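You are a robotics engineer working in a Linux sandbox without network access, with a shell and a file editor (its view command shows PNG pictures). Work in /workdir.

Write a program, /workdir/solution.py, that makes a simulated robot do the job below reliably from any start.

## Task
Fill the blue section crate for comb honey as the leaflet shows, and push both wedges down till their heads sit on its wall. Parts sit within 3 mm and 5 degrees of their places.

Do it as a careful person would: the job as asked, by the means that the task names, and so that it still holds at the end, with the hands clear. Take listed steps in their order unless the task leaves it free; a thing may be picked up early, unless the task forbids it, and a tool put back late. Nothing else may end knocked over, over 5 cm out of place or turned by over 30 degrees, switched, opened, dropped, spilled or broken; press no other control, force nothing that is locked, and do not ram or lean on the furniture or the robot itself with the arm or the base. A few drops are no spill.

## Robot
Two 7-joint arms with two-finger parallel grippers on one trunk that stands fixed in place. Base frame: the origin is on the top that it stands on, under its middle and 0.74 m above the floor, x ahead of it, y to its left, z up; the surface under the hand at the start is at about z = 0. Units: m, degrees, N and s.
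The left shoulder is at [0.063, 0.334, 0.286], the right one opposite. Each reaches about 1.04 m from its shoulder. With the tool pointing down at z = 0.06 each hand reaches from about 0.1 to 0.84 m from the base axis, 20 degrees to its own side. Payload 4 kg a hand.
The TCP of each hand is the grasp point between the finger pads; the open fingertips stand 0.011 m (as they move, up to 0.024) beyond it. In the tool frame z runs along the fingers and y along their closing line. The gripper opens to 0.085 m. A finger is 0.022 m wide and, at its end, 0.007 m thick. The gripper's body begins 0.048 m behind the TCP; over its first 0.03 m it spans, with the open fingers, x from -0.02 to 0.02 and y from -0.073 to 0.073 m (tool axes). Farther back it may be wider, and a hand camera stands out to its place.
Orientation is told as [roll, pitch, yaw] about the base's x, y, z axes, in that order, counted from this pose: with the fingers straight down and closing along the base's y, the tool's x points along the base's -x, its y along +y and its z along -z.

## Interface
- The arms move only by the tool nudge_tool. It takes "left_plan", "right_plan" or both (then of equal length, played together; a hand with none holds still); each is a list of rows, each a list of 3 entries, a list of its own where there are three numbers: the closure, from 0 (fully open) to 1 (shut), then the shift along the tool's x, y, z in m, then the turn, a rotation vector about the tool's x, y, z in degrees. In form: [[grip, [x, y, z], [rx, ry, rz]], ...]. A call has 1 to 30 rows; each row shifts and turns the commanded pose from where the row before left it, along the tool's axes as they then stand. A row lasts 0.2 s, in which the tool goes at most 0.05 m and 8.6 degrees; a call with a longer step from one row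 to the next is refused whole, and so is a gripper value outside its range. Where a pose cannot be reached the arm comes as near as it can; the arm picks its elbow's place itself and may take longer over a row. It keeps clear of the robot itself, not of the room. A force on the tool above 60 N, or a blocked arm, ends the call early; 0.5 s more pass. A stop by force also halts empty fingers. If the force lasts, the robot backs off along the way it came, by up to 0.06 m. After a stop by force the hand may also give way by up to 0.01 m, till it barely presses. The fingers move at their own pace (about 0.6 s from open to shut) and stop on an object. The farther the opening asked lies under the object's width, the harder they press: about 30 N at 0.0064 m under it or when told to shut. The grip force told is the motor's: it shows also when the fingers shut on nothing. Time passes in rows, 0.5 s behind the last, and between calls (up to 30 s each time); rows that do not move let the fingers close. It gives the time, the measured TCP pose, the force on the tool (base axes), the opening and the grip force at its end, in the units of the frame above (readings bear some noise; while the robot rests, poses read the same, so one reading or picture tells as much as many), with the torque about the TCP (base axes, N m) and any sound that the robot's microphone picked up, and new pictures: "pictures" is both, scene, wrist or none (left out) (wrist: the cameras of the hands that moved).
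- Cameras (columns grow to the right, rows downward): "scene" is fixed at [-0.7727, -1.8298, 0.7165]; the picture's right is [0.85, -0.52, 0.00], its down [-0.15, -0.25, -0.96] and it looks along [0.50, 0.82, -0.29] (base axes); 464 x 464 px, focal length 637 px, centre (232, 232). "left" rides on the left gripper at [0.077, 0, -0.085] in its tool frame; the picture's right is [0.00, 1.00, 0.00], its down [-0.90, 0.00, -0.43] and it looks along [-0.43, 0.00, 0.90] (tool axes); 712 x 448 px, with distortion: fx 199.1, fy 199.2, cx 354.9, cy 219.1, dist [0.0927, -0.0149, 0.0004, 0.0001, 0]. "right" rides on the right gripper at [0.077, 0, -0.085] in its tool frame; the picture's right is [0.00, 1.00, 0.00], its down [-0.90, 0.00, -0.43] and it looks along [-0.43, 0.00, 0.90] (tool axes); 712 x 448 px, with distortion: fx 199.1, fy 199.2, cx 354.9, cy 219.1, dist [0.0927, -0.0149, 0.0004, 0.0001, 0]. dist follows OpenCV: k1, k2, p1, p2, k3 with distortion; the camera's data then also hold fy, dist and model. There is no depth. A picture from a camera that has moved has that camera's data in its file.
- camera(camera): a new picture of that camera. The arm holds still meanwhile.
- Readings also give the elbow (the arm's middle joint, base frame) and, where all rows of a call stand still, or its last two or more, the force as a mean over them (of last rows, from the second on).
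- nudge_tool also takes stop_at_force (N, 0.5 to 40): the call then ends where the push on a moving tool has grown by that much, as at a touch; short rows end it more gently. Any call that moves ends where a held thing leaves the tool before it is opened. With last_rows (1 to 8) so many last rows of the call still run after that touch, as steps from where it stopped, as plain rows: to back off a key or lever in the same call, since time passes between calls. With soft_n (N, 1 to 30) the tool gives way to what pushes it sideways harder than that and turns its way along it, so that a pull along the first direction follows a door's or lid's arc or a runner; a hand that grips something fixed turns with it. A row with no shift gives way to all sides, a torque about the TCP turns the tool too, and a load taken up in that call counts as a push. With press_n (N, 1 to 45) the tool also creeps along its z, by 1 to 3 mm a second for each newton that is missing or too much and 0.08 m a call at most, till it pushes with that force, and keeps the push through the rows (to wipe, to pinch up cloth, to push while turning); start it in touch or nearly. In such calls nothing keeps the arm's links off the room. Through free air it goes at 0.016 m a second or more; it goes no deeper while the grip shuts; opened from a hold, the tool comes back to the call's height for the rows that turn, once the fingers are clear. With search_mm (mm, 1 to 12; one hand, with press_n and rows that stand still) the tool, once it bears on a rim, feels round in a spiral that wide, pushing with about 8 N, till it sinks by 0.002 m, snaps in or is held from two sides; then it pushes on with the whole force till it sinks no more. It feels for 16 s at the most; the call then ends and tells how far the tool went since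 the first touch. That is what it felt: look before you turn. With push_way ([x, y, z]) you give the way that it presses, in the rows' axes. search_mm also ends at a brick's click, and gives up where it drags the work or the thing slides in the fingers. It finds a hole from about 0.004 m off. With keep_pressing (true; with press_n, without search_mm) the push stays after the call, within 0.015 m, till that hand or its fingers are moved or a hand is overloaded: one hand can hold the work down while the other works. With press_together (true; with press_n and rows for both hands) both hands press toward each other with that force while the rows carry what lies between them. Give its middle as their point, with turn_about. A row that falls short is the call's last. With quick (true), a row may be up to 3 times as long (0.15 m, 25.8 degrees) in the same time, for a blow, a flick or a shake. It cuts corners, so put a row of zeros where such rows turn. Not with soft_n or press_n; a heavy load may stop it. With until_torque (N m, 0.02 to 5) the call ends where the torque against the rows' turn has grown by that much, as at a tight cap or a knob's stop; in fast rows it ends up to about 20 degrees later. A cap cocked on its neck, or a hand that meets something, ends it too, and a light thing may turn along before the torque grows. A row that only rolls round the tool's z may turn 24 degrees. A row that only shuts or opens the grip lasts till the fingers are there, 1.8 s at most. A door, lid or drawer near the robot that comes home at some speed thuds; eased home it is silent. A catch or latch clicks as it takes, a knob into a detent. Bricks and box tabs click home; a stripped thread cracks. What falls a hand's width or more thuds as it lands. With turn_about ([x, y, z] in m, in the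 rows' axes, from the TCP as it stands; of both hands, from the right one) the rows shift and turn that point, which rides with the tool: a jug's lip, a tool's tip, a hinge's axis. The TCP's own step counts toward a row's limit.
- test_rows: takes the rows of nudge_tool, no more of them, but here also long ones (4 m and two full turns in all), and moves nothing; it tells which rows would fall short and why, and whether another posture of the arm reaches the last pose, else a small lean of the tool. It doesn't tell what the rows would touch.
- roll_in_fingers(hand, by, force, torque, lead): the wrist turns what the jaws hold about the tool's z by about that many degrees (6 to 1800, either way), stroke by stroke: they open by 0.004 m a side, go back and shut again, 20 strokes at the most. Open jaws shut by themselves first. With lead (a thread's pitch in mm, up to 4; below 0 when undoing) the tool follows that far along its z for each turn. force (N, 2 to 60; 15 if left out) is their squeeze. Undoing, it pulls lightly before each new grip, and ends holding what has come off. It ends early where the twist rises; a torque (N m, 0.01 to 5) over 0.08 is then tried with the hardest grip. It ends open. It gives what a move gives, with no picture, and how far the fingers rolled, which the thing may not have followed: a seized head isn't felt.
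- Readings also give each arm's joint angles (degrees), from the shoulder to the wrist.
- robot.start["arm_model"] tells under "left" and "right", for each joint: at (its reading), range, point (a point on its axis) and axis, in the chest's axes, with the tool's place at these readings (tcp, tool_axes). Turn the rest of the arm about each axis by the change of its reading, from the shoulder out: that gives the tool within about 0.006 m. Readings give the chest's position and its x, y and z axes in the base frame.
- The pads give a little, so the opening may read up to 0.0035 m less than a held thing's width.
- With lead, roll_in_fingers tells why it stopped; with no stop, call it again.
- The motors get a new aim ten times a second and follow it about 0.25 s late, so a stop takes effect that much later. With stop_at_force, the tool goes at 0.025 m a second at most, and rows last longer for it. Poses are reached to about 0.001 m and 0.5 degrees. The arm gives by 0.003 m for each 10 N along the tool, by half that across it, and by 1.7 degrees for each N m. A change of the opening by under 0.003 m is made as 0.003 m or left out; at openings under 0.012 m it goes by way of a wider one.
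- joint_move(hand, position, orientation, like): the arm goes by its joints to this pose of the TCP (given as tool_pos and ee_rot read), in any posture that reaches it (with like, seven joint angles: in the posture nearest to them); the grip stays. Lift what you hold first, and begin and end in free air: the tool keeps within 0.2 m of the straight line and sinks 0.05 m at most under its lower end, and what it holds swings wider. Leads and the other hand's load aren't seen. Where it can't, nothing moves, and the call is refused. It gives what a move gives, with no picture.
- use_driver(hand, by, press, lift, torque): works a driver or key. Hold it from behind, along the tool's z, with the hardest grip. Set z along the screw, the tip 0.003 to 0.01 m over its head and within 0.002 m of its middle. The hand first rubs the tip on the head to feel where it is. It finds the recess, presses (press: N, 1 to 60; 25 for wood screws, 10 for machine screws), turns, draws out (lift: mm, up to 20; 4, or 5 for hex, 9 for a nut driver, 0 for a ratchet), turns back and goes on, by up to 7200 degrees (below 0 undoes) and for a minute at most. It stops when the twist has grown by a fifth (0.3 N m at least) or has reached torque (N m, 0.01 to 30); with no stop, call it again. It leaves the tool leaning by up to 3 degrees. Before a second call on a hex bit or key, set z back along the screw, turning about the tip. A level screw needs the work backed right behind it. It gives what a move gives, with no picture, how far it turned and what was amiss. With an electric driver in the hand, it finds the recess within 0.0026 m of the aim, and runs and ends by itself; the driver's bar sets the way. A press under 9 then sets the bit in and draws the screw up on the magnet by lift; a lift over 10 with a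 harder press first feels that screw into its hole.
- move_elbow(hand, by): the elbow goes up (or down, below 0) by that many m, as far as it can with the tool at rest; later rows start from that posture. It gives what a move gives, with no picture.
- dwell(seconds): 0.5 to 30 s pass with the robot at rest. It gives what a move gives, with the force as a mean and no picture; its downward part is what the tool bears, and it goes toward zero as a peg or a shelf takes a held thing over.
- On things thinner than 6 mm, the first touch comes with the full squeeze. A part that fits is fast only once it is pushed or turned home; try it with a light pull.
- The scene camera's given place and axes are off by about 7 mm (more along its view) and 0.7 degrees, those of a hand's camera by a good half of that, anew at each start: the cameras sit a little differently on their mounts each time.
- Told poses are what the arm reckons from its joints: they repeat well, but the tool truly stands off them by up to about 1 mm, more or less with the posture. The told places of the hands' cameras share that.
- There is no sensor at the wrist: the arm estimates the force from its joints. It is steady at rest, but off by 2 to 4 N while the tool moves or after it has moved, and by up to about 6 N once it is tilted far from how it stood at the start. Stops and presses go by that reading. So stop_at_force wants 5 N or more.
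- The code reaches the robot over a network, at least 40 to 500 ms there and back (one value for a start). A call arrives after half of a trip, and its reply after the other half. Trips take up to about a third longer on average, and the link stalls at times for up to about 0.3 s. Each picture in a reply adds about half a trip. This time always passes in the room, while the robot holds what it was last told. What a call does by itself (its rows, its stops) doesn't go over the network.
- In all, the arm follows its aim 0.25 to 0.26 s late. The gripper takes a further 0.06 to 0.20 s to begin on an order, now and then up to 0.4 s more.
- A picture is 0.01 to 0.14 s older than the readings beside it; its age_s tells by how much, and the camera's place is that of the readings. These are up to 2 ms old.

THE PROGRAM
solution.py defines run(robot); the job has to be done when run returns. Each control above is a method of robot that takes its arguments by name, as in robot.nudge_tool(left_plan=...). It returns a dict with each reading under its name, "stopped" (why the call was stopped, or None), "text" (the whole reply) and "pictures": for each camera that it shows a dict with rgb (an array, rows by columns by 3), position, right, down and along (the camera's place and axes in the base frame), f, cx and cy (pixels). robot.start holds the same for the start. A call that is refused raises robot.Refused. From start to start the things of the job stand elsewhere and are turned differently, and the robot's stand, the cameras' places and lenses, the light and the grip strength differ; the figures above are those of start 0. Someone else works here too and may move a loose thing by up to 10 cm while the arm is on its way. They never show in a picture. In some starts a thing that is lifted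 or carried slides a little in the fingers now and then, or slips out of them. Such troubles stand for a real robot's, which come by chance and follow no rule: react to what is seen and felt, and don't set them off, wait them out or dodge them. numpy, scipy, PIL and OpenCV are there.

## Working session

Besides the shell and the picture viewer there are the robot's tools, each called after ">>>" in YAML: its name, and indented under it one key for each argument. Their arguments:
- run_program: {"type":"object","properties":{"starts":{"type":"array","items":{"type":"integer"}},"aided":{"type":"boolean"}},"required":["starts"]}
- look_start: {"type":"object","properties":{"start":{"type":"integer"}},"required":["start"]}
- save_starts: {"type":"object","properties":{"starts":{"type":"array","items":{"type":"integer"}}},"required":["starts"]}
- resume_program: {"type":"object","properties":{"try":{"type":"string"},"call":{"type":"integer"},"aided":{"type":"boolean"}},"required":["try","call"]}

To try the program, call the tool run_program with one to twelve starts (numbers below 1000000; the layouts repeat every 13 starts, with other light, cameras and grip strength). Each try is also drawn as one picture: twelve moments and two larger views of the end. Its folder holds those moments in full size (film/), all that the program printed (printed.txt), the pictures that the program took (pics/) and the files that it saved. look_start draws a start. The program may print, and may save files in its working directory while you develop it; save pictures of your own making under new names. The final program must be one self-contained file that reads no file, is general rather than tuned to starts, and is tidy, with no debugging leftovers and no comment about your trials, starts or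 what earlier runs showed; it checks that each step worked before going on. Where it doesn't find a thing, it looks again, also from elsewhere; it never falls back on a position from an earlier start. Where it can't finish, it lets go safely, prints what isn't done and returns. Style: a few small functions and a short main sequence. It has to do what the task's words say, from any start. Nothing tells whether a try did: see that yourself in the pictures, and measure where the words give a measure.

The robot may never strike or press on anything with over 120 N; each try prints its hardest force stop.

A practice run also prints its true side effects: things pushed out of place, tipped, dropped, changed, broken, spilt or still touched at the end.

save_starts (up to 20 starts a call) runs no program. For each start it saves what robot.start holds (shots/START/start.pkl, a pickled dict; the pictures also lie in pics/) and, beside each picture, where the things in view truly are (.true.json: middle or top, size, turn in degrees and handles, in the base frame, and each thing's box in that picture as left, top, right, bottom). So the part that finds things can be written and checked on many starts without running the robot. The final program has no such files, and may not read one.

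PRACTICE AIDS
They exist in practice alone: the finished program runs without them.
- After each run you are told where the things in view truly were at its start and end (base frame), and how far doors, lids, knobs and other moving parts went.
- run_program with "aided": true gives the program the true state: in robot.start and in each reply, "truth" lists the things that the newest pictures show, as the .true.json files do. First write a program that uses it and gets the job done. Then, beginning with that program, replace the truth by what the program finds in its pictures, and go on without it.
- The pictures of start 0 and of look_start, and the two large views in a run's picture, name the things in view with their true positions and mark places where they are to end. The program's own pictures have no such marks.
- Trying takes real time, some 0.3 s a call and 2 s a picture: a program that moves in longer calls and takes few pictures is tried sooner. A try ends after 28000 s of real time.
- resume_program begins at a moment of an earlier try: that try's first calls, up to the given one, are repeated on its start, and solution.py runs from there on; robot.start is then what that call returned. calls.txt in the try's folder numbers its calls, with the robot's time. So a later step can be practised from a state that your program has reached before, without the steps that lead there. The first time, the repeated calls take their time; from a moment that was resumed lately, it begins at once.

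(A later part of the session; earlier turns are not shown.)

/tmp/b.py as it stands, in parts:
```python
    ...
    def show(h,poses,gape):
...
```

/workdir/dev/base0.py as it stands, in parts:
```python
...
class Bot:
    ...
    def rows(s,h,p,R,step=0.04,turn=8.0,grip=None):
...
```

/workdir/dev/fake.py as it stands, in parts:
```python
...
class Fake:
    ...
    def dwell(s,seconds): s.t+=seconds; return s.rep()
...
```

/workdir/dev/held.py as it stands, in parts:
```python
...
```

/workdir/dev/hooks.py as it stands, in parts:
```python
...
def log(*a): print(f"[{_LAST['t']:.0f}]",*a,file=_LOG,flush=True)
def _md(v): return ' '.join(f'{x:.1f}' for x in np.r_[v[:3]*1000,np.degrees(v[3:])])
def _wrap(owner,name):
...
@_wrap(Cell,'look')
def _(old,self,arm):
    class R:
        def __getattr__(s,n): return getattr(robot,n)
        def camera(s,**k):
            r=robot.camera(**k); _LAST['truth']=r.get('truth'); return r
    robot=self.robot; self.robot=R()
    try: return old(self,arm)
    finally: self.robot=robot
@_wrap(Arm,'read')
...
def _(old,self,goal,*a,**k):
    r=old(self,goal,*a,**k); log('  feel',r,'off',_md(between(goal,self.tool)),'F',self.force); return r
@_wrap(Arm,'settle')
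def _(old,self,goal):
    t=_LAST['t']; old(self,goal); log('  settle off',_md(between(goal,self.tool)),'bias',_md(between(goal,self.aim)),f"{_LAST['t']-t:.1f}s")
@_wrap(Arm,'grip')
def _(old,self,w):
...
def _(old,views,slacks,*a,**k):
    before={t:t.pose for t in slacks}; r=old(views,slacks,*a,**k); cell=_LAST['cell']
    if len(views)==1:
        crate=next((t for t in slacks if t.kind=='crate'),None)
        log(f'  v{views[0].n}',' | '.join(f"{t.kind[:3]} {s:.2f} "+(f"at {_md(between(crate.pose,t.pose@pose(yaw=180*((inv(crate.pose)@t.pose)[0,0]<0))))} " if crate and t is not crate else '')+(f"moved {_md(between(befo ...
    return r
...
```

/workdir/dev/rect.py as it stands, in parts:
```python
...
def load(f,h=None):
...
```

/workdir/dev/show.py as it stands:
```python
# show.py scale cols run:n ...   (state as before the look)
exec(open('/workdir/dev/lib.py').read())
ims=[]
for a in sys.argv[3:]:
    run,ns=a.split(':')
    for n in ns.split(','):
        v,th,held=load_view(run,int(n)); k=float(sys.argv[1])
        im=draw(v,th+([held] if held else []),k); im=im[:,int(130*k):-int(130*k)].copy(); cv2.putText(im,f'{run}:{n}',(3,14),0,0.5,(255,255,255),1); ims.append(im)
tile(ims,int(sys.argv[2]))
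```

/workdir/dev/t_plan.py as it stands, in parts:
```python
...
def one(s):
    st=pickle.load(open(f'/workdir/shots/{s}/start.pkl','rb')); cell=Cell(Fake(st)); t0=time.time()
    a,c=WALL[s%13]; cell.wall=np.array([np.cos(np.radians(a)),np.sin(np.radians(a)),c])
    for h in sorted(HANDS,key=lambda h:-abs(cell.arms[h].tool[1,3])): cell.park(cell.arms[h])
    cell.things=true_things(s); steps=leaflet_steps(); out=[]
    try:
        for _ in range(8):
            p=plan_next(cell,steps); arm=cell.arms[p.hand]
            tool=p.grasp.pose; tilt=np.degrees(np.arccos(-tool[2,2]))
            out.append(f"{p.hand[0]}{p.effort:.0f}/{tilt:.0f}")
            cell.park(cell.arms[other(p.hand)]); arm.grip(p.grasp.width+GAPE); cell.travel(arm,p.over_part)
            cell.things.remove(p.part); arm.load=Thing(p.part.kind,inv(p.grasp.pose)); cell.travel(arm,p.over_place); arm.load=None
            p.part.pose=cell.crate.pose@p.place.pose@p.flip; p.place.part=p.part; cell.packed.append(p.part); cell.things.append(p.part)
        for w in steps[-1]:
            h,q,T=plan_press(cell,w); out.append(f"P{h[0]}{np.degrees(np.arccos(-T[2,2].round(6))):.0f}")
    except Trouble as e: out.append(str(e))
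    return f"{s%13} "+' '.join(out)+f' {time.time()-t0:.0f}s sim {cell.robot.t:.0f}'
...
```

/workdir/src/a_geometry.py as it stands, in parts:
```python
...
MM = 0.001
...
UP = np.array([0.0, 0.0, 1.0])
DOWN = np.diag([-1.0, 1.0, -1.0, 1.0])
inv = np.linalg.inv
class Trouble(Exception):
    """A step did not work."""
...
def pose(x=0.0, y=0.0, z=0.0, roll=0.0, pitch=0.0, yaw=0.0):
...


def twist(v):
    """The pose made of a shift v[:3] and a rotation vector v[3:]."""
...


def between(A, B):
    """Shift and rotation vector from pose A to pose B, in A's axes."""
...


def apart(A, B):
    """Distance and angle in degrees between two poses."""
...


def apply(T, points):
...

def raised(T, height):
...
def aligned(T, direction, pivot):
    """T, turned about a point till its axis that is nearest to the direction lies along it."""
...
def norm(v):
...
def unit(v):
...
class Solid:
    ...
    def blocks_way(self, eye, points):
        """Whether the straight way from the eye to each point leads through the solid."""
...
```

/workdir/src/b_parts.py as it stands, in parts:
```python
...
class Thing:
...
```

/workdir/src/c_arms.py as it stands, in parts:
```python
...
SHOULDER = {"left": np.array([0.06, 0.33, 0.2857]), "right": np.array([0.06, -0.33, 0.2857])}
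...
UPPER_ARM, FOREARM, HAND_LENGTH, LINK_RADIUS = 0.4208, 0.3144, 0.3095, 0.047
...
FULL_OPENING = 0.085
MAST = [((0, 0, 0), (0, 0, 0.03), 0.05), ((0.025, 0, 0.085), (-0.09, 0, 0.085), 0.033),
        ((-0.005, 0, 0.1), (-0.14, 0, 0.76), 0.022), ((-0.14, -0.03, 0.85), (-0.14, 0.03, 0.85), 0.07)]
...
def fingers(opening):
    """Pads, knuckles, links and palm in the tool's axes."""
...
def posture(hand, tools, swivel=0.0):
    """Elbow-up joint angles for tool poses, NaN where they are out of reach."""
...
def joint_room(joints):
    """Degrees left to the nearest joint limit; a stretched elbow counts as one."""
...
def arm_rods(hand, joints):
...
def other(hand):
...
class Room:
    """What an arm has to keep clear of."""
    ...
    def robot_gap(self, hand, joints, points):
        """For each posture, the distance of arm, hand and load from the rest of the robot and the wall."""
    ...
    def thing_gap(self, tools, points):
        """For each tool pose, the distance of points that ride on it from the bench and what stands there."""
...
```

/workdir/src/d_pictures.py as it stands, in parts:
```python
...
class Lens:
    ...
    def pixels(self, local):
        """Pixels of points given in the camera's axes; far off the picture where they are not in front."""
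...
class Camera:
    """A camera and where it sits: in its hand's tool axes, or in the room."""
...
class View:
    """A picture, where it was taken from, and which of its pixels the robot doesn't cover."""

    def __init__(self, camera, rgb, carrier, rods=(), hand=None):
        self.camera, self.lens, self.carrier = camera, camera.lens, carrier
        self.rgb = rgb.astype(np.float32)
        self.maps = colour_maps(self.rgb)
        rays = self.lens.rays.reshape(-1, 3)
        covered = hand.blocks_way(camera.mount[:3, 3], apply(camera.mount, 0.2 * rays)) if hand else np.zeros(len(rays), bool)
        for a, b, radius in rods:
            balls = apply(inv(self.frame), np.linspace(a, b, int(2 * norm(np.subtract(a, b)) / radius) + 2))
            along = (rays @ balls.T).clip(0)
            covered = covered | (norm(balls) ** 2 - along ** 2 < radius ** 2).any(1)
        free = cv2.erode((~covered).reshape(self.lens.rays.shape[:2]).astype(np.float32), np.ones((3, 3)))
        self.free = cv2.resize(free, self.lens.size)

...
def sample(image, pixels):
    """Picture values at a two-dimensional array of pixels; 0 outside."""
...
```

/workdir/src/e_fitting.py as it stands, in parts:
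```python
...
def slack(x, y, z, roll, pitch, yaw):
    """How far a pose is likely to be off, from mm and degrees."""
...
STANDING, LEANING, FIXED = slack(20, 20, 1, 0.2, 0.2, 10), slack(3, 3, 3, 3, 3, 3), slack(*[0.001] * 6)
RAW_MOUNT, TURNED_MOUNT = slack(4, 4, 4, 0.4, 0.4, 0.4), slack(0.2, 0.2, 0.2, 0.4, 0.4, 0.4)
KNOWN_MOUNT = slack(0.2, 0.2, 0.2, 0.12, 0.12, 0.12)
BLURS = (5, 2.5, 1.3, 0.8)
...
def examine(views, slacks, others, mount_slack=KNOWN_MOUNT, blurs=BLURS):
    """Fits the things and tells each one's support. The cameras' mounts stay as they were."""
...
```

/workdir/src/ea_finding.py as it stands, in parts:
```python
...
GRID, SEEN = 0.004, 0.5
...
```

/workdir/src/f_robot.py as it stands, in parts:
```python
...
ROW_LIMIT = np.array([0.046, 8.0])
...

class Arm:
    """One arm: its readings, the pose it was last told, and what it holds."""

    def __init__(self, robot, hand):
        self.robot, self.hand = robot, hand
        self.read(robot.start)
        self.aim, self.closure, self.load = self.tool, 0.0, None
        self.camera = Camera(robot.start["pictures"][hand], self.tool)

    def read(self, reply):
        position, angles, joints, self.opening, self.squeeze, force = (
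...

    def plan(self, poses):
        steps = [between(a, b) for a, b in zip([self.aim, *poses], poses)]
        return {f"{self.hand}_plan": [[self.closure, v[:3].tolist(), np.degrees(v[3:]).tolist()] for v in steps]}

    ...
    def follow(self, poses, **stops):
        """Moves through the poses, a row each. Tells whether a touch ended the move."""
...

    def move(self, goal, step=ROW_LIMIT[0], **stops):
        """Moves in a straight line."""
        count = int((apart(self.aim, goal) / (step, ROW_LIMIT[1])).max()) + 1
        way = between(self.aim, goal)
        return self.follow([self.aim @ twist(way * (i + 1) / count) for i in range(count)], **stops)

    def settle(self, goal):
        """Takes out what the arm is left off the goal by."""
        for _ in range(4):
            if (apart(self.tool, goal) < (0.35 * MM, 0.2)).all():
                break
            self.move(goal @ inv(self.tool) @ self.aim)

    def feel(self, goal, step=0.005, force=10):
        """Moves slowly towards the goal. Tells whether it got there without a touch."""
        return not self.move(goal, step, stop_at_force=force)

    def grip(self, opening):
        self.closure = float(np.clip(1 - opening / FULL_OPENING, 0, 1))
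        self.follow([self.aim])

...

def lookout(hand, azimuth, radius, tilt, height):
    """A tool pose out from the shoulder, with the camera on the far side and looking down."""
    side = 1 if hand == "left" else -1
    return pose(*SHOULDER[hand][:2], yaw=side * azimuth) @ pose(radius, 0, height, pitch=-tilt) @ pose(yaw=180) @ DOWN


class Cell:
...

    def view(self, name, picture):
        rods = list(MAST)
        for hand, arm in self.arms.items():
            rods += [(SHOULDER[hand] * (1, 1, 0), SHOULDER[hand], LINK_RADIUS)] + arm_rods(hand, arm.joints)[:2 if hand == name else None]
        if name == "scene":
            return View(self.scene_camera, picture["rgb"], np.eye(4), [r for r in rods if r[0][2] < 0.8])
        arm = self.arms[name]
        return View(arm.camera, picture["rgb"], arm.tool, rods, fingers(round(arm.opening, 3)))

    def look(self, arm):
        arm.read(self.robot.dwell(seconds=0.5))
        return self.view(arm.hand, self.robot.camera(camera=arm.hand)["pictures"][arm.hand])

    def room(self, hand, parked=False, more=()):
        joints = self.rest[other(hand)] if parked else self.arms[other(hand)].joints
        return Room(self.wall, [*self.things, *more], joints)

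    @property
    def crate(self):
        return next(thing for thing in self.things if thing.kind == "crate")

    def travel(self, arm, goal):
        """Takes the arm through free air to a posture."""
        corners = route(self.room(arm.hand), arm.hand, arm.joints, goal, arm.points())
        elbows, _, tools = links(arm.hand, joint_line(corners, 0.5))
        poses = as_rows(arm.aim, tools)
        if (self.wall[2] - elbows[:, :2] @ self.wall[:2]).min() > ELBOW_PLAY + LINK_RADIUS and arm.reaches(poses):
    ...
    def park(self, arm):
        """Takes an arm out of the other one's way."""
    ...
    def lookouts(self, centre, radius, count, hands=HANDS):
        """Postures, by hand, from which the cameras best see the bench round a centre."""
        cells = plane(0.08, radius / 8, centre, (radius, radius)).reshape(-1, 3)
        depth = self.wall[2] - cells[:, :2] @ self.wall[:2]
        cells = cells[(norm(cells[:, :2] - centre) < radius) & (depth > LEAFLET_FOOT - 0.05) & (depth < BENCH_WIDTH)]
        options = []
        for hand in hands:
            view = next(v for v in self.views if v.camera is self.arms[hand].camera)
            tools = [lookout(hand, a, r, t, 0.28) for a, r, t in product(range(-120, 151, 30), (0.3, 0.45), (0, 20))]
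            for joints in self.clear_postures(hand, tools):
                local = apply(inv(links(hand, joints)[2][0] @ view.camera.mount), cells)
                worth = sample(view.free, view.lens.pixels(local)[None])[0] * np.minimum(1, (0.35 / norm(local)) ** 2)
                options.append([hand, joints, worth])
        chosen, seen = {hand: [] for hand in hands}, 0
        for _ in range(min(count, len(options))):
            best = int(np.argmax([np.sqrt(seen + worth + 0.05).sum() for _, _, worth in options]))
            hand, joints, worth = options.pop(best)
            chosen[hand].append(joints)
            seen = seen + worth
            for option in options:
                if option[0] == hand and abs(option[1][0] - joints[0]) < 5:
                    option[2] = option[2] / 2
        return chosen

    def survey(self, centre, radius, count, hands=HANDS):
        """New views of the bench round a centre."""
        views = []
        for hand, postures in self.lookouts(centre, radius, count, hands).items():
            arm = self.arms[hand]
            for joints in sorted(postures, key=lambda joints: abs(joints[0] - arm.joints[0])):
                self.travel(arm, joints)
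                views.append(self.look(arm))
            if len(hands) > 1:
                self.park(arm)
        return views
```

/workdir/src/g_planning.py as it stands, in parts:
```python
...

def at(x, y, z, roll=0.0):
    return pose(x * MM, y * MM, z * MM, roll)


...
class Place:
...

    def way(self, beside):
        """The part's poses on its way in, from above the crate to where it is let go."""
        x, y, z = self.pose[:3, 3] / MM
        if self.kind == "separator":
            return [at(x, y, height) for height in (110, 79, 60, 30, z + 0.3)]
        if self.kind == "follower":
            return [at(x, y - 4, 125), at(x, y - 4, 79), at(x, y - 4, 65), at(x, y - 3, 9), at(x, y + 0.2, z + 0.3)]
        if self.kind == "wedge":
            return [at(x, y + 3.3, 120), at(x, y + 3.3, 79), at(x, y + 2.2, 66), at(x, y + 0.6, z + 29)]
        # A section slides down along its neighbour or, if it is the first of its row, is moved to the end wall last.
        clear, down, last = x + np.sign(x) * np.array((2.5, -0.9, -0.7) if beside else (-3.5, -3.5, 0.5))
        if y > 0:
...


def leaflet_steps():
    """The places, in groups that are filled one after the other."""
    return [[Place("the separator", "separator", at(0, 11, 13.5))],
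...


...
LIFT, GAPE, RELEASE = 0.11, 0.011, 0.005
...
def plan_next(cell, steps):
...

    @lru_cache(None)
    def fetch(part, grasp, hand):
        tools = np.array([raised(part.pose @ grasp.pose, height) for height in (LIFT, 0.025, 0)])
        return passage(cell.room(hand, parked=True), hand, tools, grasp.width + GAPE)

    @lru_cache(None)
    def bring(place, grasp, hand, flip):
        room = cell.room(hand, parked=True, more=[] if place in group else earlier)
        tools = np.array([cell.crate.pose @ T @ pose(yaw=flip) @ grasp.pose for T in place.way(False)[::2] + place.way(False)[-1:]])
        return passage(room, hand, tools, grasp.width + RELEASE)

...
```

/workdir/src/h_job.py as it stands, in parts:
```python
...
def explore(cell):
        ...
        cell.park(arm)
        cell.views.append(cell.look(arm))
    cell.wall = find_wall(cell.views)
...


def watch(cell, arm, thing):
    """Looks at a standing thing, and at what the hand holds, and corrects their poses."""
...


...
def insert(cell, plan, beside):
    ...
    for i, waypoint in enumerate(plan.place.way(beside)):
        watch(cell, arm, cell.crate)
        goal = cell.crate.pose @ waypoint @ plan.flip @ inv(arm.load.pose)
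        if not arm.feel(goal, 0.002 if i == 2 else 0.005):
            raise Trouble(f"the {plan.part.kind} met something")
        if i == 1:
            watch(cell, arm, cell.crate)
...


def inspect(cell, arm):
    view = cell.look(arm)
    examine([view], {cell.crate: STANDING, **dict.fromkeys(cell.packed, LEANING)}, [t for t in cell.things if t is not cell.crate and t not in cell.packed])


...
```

```bash
cd /workdir
python - <<'E'
s=open('src/d_pictures.py').read()
s=s.replace("carrier, rods=(), hand=None)","carrier, rods=(), hands=())")
s=s.replace('''        covered = hand.blocks_way(camera.mount[:3, 3], apply(camera.mount, 0.2 * rays)) if hand else np.zeros(len(rays), bool)
''','''        covered = np.zeros(len(rays), bool)
        for shape, tool in hands:
            frame = inv(tool) @ self.frame
            covered |= shape.blocks_way(frame[:3, 3], apply(frame, 2 * rays))
''').replace("covered = covered | (norm","covered |= (norm")
open('src/d_pictures.py','w').write(s)

s=open('src/f_robot.py').read()
a=s.index('    def settle('); b=s.index('    def grip(')
s=s[:a]+'''    def feel(self, goals, step=0.005, force=10):
        """Moves slowly through the goals, allowing for how far the arm is off its aim. Tells whether it met nothing."""
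        allowance = inv(self.tool) @ self.aim
        return not self.follow(straight([self.aim, *(goal @ allowance for goal in goals)], step), stop_at_force=force)

'''+s[b:]
a=s.index('    def move('); b=s.index('    def feel(')
s=s[:a]+'''    def move(self, goal):
        self.follow(straight([self.aim, goal], ROW_LIMIT[0]))

'''+s[b:]
s=s.replace('''class Arm:
''','''def straight(corners, step):
    """Poses along straight lines between the corners, a row apart."""
    poses = []
    for a, b in zip(corners, corners[1:]):
        count = int((apart(a, b) / (step, min(ROW_LIMIT[1], 400 * step))).max()) + 1
        poses += [a @ twist(between(a, b) * (i + 1) / count) for i in range(count)]
    return poses


class Arm:
''')
s=s.replace('''    def plan(self, poses):''','''    def held(self):
        """The load where it is in the room."""
        return Thing(self.load.kind, self.tool @ self.load.pose)

    def plan(self, poses):''')
a=s.index('    def view('); b=s.index('    @property\n    def crate')
s=s[:a]+'''    def view(self, name, picture):
        rods, hands = list(MAST), [(fingers(round(arm.opening, 3)), arm.tool) for arm in self.arms.values()]
        for hand, arm in self.arms.items():
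            rods += [(SHOULDER[hand] * (1, 1, 0), SHOULDER[hand], LINK_RADIUS)] + arm_rods(hand, arm.joints)[:2 if hand == name else 3]
        if name == "scene":
            return View(self.scene_camera, picture["rgb"], np.eye(4), [r for r in rods if r[0][2] < 0.8], hands)
        return View(self.arms[name].camera, picture["rgb"], self.arms[name].tool, rods, hands)

    def look(self, *arms):
        reply = self.robot.dwell(seconds=0.5)
        for arm in arms:
            arm.read(reply)
        return [self.view(arm.hand, self.robot.camera(camera=arm.hand)["pictures"][arm.hand]) for arm in arms]

    def room(self, hand, parked=False, more=()):
        """What is in a hand's way now, or once the other arm is parked."""
        arm = self.arms[other(hand)]
        things = [*self.things, *more] + ([arm.held()] if arm.load else [])
        return Room(self.wall, things, self.rest[arm.hand] if parked else arm.joints)

'''+s[b:]
s=s.replace("views.append(self.look(arm))","views += self.look(arm)")
s=s.replace('''def lookout(hand, azimuth, radius, tilt, height):
    """A tool pose out from the shoulder, with the camera on the far side and looking down."""
    side = 1 if hand == "left" else -1
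    return pose(*SHOULDER[hand][:2], yaw=side * azimuth) @ pose(radius, 0, height, pitch=-tilt) @ pose(yaw=180) @ DOWN
''','''@lru_cache(None)
def lookout(hand, azimuth, radius, tilt, height, yaw=180):
    """A tool pose out from the shoulder that looks down; at the usual yaw the camera is on the far side."""
    side = 1 if hand == "left" else -1
    return pose(*SHOULDER[hand][:2], yaw=side * azimuth) @ pose(radius, 0, height, pitch=-tilt) @ pose(yaw=yaw) @ DOWN
''')
s+='''
    def side_posts(self, arm, target, facing, rooms):
        """Postures from which an arm's camera sees a face at the target, the best first."""
        ranges = range(-135, 166, 15), np.arange(0.2, 0.95, 0.1), (0, 25, 50, 70), (0.2, 0.3), (0, 90, 180, 270)
        tools = np.array([lookout(arm.hand, *values) for values in product(*ranges)])
        joints, frames = posture(arm.hand, tools), tools @ arm.camera.mount
        sight = frames[:, :3, 3] - target
        distance, spread = norm(sight), target + 0.07 * np.vstack([np.eye(3), -np.eye(3)])
        free = sample(arm.free, arm.camera.lens.pixels(apply(inv(frames), spread))).mean(1)
        worth = free ** 3 * np.abs(unit(sight) @ facing) / np.maximum(distance, 0.25) * (joint_room(joints) > 8)
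        worth = np.nan_to_num(worth * (1 - np.abs(joints - arm.joints).max(1) / 1200))
        for i in np.argsort(-worth)[:(worth > 0.5).sum()]:
            ray = apply(inv(tools[i]), target + np.linspace(0.1, distance[i], 25)[:, None] * unit(sight[i]))
            if all(room.robot_gap(arm.hand, joints[i], points)[0] > gap and room.thing_gap(tools[i], points)[0] > gap
                   for room in rooms for points, gap in ((arm.points(), 0.045), (ray, 0.015))):
                yield joints[i]
'''
s=s.replace('''        self.camera = Camera(robot.start["pictures"][hand], self.tool)
''','''        self.camera = Camera(robot.start["pictures"][hand], self.tool)
        self.free = View(self.camera, robot.start["pictures"][hand]["rgb"], self.tool, hands=[(fingers(FULL_OPENING), self.tool)]).free
''')
s=s.replace('''            view = next(v for v in self.views if v.camera is self.arms[hand].camera)
''','''            arm = self.arms[hand]
''').replace("@ view.camera.mount), cells)","@ arm.camera.mount), cells)").replace("sample(view.free, view.lens.pixels(local)[None])","sample(arm.free, arm.camera.lens.pixels(local)[None])")
open('src/f_robot.py','w').write(s)

s=open('src/g_planning.py').read()
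s=s.replace('''def at(x, y, z, roll=0.0):
    return pose(x * MM, y * MM, z * MM, roll)''','''def at(x, y, z, roll=0.0, pitch=0.0):
    return pose(x * MM, y * MM, z * MM, roll, pitch)''')
a=s.index('    def way('); b=s.index('def leaflet_steps')
s=s[:a]+'''    def way(self, side, beside):
        """The part's poses on its way in, in legs, from above the crate to where it is let go.

        Each tight gap is entered one side at a time: the part is set lightly against that side before it passes the other.
        A board dips the end at which it is held, a section uses the separator and its neighbour."""
        x, y, z = self.pose[:3, 3] / MM
        away, against, dip = -3 * side, 1.6 * side, 3 * side
        if self.kind == "separator":
            return [[at(0, y, 110)], [at(0, y, 81)], [at(0, y, 58), at(away, y, 38, pitch=dip)],
                    [at(away, y, 24, pitch=dip), at(against, y, 24, pitch=dip), at(against, y, 18)], [at(0, y, z + 0.3)]]
        if self.kind == "follower":
            return [[at(away, y - 4, 130)], [at(away, y - 4, 86, pitch=dip)],
                    [at(away, y - 4, 74.5, pitch=dip), at(against, y - 4, 74.5, pitch=dip), at(against, y - 4, 67)],
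                    [at(0, y - 3, 9)], [at(0, y + 0.4, z + 0.5)]]
        if self.kind == "wedge":
            return [[at(x, y + 3.3, 120)], [at(x, y + 3.3, 88)], [at(x, y + 3.3, 79)], [at(x, y + 2.2, 66), at(x, y + 0.6, z + 29)]]
        clear, down, last = x + np.sign(x) * np.array((3, -1.2, -0.3) if beside else (-3.5, -3.5, 0.5))
        if y > 0:
            return [[at(clear, y + 3, 125)], [at(clear, y + 3, 83)], [at(down, y - 1.4, 81), at(down, y - 1.4, 68)],
                    [at((down + x) / 2, y - 0.3, 10)], [at(last, y - 0.3, z + 0.3)]]
        # The front row leans outward, which leaves room for a finger between the rows.
        legs = [[(clear, 118)], [(clear, 78)], [(down, 76), (down, 63)], [((down + x) / 2, 5)], [(last, 0)]]
        return [[at(u, y, z + 3.6, roll=8) @ at(0, 0, up) for u, up in leg] for leg in legs]

    def tools(self, grasp, beside=False):
        """The tool's poses on that way, for a tool pose in the place's axes."""
        return [[T @ grasp for T in leg] for leg in self.way(1 if grasp[0, 3] > 0 else -1, beside)]


'''+s[b:]
s=s.replace('''        tools = np.array([cell.crate.pose @ T @ pose(yaw=flip) @ grasp.pose for T in place.way(False)[::2] + place.way(False)[-1:]])
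''','''        tools = cell.crate.pose @ np.array([leg[0] for leg in place.tools(pose(yaw=flip) @ grasp.pose)[:-1]] + place.tools(pose(yaw=flip) @ grasp.pose)[-1])
''')
open('src/g_planning.py','w').write(s)

s=open('src/h_job.py').read()
s=s.replace("cell.views.append(cell.look(arm))","cell.views += cell.look(arm)")
a=s.index('def watch('); b=s.index('def inspect(')
s=s[:a]+'''def locate(cell, views, thing):
    """Corrects the pose of a standing thing, and of what is packed in it."""
    before, others = thing.pose, [t for t in cell.things if t is not thing] + [a.held() for a in cell.arms.values() if a.load]
    thing.pose = aligned(before, UP, before[:3, 3])
    if examine(views, {thing: STANDING}, others, OTHER_ARM)[0] < SEEN:
        thing.pose = before
        raise Trouble(f"the {thing.kind} isn't where it was")
    for part in cell.packed if thing.kind == "crate" else ():
        part.pose = thing.pose @ inv(before) @ part.pose


def locate_load(cell, views, arm):
    """Corrects how the load sits in the fingers. Only a second view, from the side, shows how it has slid."""
    square = aligned(arm.load.pose, np.array([0.0, 1.0, 0.0]), np.zeros(3))
    square[1, 3] = 0
    closing, loose = np.abs(square[1, :3]), 1 if len(views) > 1 else 0.05
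    play = slack(*(0.6 + 8 * loose * (1 - closing)), *(0.4 + 5 * loose * closing))
    others, pads, tried = [t for t in cell.things if t is not cell.crate], pose(z=0.012), []
    for turned in (0, 8, -8, 20, -20, 35, -35):
        held = Thing(arm.load.kind, arm.tool @ pads @ pose(pitch=turned) @ inv(pads) @ square)
        crate = Thing("crate", cell.crate.pose)
        tried.append((examine(views, {held: play, crate: STANDING}, others, OTHER_ARM)[0], held.pose @ inv(crate.pose), held, crate))
        if tried[-1][0] > 0.6:
            break
    share, _, held, crate = max(tried, key=lambda entry: entry[0])
    if share < SEEN:
        raise Trouble(f"lost sight of the {held.kind} in the hand")
    arm.load.pose = inv(arm.tool) @ cell.crate.pose @ inv(crate.pose) @ held.pose


def pick(cell, plan):
    arm, part, width = cell.arms[plan.hand], plan.part, plan.grasp.width
    cell.park(cell.arms[other(plan.hand)])
    arm.grip(width + GAPE)
    cell.travel(arm, plan.over_part)
    for height in (0.03, 0):
        locate(cell, cell.look(arm), part)
        if not arm.feel([raised(part.pose @ plan.grasp.pose, height)]):
            raise Trouble(f"the hand met something at the {part.kind}")
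    arm.grip(width - 0.008)
    if abs(arm.opening - width) > 0.004:
        raise Trouble(f"the grip missed the {part.kind}")
    cell.things.remove(part)
    arm.load = Thing(part.kind, inv(arm.tool) @ part.pose)
    if not arm.feel([raised(arm.tool, 0.06)]):
        raise Trouble(f"the {part.kind} is stuck")
    arm.move(raised(arm.aim, LIFT - 0.06))


def post_watcher(cell, arm, tools):
    """Brings the free hand to where it sees the load from the side, while the arm passes these tool poses."""
    watcher = cell.arms[other(arm.hand)]
    watcher.grip(FULL_OPENING)
    now = cell.room(watcher.hand)
    low = posture(arm.hand, tools[-1])[0]
    rooms = [now] + ([Room(now.wall, now.things, low)] if np.isfinite(low).all() else [])
    target = apply(tools[1] @ arm.load.pose, arm.load.shape.middle[None])[0]
    for joints in islice(cell.side_posts(watcher, target, arm.tool[:3, 1], rooms), 3):
        try:
            cell.travel(watcher, joints)
            return [watcher]
        except Trouble:
            continue
    return []


def insert(cell, plan, beside):
    arm = cell.arms[plan.hand]
    cell.travel(arm, plan.over_place)
    planned = plan.place.tools(plan.flip @ plan.grasp.pose, beside)
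    eyes = [arm] + post_watcher(cell, arm, [cell.crate.pose @ leg[-1] for leg in planned])
    for leg in planned:
        views = cell.look(*eyes)
        locate(cell, views, cell.crate)
        locate_load(cell, views, arm)
        if not arm.feel([cell.crate.pose @ T @ inv(plan.grasp.pose) @ inv(arm.load.pose) for T in leg], 0.004):
            if leg is not planned[-1]:
                raise Trouble(f"the {plan.part.kind} met something")
    views = cell.look(*eyes)
    locate(cell, views, cell.crate)
    locate_load(cell, views, arm)
    arm.grip(plan.grasp.width + RELEASE)
    along = arm.held().pose[:3, 2]
    plan.part.pose, arm.load = cell.crate.pose @ plan.place.pose @ plan.flip, None
    cell.things.append(plan.part)
    cell.packed.append(plan.part)
    plan.place.part = plan.part
    arm.feel([pose(*0.03 * along) @ arm.tool])
    arm.move(raised(arm.aim, 0.05))
    inspect(cell, eyes)


'''+s[b:]
s=s.replace('''def inspect(cell, arm):
    view = cell.look(arm)
    examine([view], {cell.crate: STANDING, **dict.fromkeys(cell.packed, LEANING)}, [t for t in cell.things if t is not cell.crate and t not in cell.packed])''','''def inspect(cell, eyes):
    examine(cell.look(*eyes), {cell.crate: STANDING, **dict.fromkeys(cell.packed, LEANING)}, [t for t in cell.things if t is not cell.crate and t not in cell.packed], OTHER_ARM)''')
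s=s.replace('''    watch(cell, arm, cell.crate)
    arm.feel(raised(cell.crate.pose @ touch, 0.035))
    arm.feel(raised(cell.crate.pose @ touch, -0.008), 0.003, 25)
    arm.move(raised(cell.crate.pose @ touch, 0.08))
    inspect(cell, arm)''','''    locate(cell, cell.look(arm), cell.crate)
    arm.feel([raised(cell.crate.pose @ touch, 0.035)])
    arm.feel([raised(cell.crate.pose @ touch, -0.008)], 0.003, 25)
    arm.move(raised(cell.crate.pose @ touch, 0.08))
    inspect(cell, [arm])''')
open('src/h_job.py','w').write(s)
s=open('src/e_fitting.py').read()
s=s.replace("KNOWN_MOUNT = slack(0.2, 0.2, 0.2, 0.12, 0.12, 0.12)","KNOWN_MOUNT, OTHER_ARM = slack(0.2, 0.2, 0.2, 0.12, 0.12, 0.12), slack(0.8, 0.8, 0.8, 0.15, 0.15, 0.15)")
open('src/e_fitting.py','w').write(s)

s=open('dev/hooks.py').read()
a=s.index("@_wrap(Arm,'settle')"); b=s.index("@_wrap(Arm,'grip')"); s=s[:a]+s[b:]
s=s.replace("def _(old,self,arm):\n    class R","def _(old,self,*arm):\n    class R").replace("return old(self,arm)\n","return old(self,*arm)\n")
s=s.replace("_md(between(goal,self.tool)),'F',self.force)","_md(between(goal[-1],self.tool)),'F',self.force)")
s=s.replace("if len(views)==1:","if len(views)<=2:").replace("f'  v{views[0].n}'","f'  v{views[0].n}{\"+\"*(len(views)-1)}'")
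s=s.replace("if len(slacks)<3 or t is crate else ''","if len(slacks)==1 or (len(slacks)==2 and t is not crate) else ''")
open('dev/hooks.py','w').write(s)
s=open('dev/t_plan.py').read()
s=s.replace("cell.travel(arm,p.over_place); arm.load=None","""cell.travel(arm,p.over_place)
            tl=[cell.crate.pose@leg[-1] for leg in p.place.tools(p.flip@p.grasp.pose)]; w=post_watcher(cell,arm,tl)
            d=(w[0].tool@w[0].camera.mount)[:3,3]-tl[1][:3,3] if w else None
            out[-1]+=f"[{norm(d)*100:.0f},{abs(unit(d)@tl[1][:3,1]):.1f}]" if w else '[-]'; arm.load=None""")
open('dev/t_plan.py','w').write(s)
E
OMP_NUM_THREADS=1 python dev/t_plan.py
```

```text
0 r9/20[35,0.6] r13/20[36,0.6] l9/20[-] r5/0[33,0.5] l4/10[53,0.6] r3/0[29,0.5] r7/20[-] r4/0[-] Pr0 Pl0 33s sim 165
1 l5/0[-] l15/40[-] l12/30[-] l10/20[34,0.9] r3/0[-] l0/0[-] l8/0[47,0.5] l3/0[-] Pr0 Pl0 40s sim 143
2 l5/10[40,0.6] l8/30[36,0.7] l2/10[39,0.6] r5/30[28,0.7] l3/0[37,0.4] l2/0[36,0.5] l2/10[33,0.8] l0/0[-] Pl0 Pl0 23s sim 173
3 l5/0[35,0.8] r15/40[34,0.7] r8/30[-] r8/10[28,0.5] r4/20[-] l2/10[49,0.7] r3/10[38,0.8] l0/0[-] Pl15 Pl0 21s sim 148
4 l7/0[34,0.7] r10/30[-] r7/30[37,0.6] r5/20[34,0.6] l3/10[50,0.8] l2/10[-] r3/10[42,0.9] l0/0[-] Pr0 Pl0 29s sim 140
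5 l3/0[25,0.7] l0/0[38,0.5] l0/0[-] l3/0[-] l2/0[-] l0/0[39,0.3] l0/0[-] l0/0[-] Pl0 Pl0 11s sim 123
6 l3/0[-] r6/0[27,0.5] r2/0[35,0.7] r6/10[33,0.8] l4/0[36,0.7] r0/0[-] l5/0[-] l5/0[46,0.4] Pl0 Pl0 22s sim 156
7 l3/0[-] r5/30[33,0.6] l0/0[-] l3/0[-] l3/0[39,0.6] l1/0[-] l3/10[-] l1/0[-] Pl0 Pl0 13s sim 112
8 l3/0[23,0.5] l11/20[25,0.6] l5/20[23,0.6] r7/30[31,0.8] l3/0[27,0.5] l1/0[32,0.3] l2/10[-] l0/0[-] Pl0 Pl0 19s sim 163
9 l3/0[33,0.7] r8/30[37,0.8] r3/10[32,0.6] r6/20[39,0.7] r4/10[-] l1/0[-] l4/30[40,0.7] l1/0[51,0.5] Pl0 Pl0 19s sim 163
10 l4/10[41,0.9] l7/30[36,1.0] l5/20[38,0.9] l12/20[-] l3/0[-] l1/0[-] l1/0[40,0.5] l1/0[46,0.5] Pl0 Pl0 22s sim 147
11 l8/20[40,0.8] r7/20[33,0.8] r1/10[40,0.7] r4/0[30,0.6] r2/0[55,0.6] l3/0[48,0.5] l2/10[35,0.8] l1/0[-] Pl0 Pl0 21s sim 148
12 r3/0[32,0.9] r5/30[76,0.9] r4/20[45,0.9] r10/30[35,0.8] r6/20[38,0.8] r2/0[-] r5/20[36,0.5] r1/0[38,0.6] Pr0 Pr15 22s sim 180
```

```bash
cd /workdir && wc -l src/*.py dev/*.py
```

```text
  140 src/a_geometry.py
   32 src/b_parts.py
  135 src/c_arms.py
  116 src/d_pictures.py
  118 src/e_fitting.py
   62 src/ea_finding.py
  265 src/f_robot.py
  160 src/g_planning.py
  149 src/h_job.py
   44 dev/base0.py
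    4 dev/build.py
   12 dev/collect.py
   39 dev/crate_fit.py
   26 dev/dims.py
   23 dev/fake.py
   47 dev/feas.py
   13 dev/held.py
   63 dev/hooks.py
   22 dev/kin0.py
   36 dev/kin1.py
    9 dev/lay.py
   48 dev/lib.py
   16 dev/mast.py
   18 dev/mont.py
   20 dev/rect.py
    9 dev/show.py
   15 dev/t_cand.py
   22 dev/t_find.py
   24 dev/t_pads.py
   26 dev/t_plan.py
   35 dev/t_ver.py
    7 dev/t_wall.py
 1755 total
```

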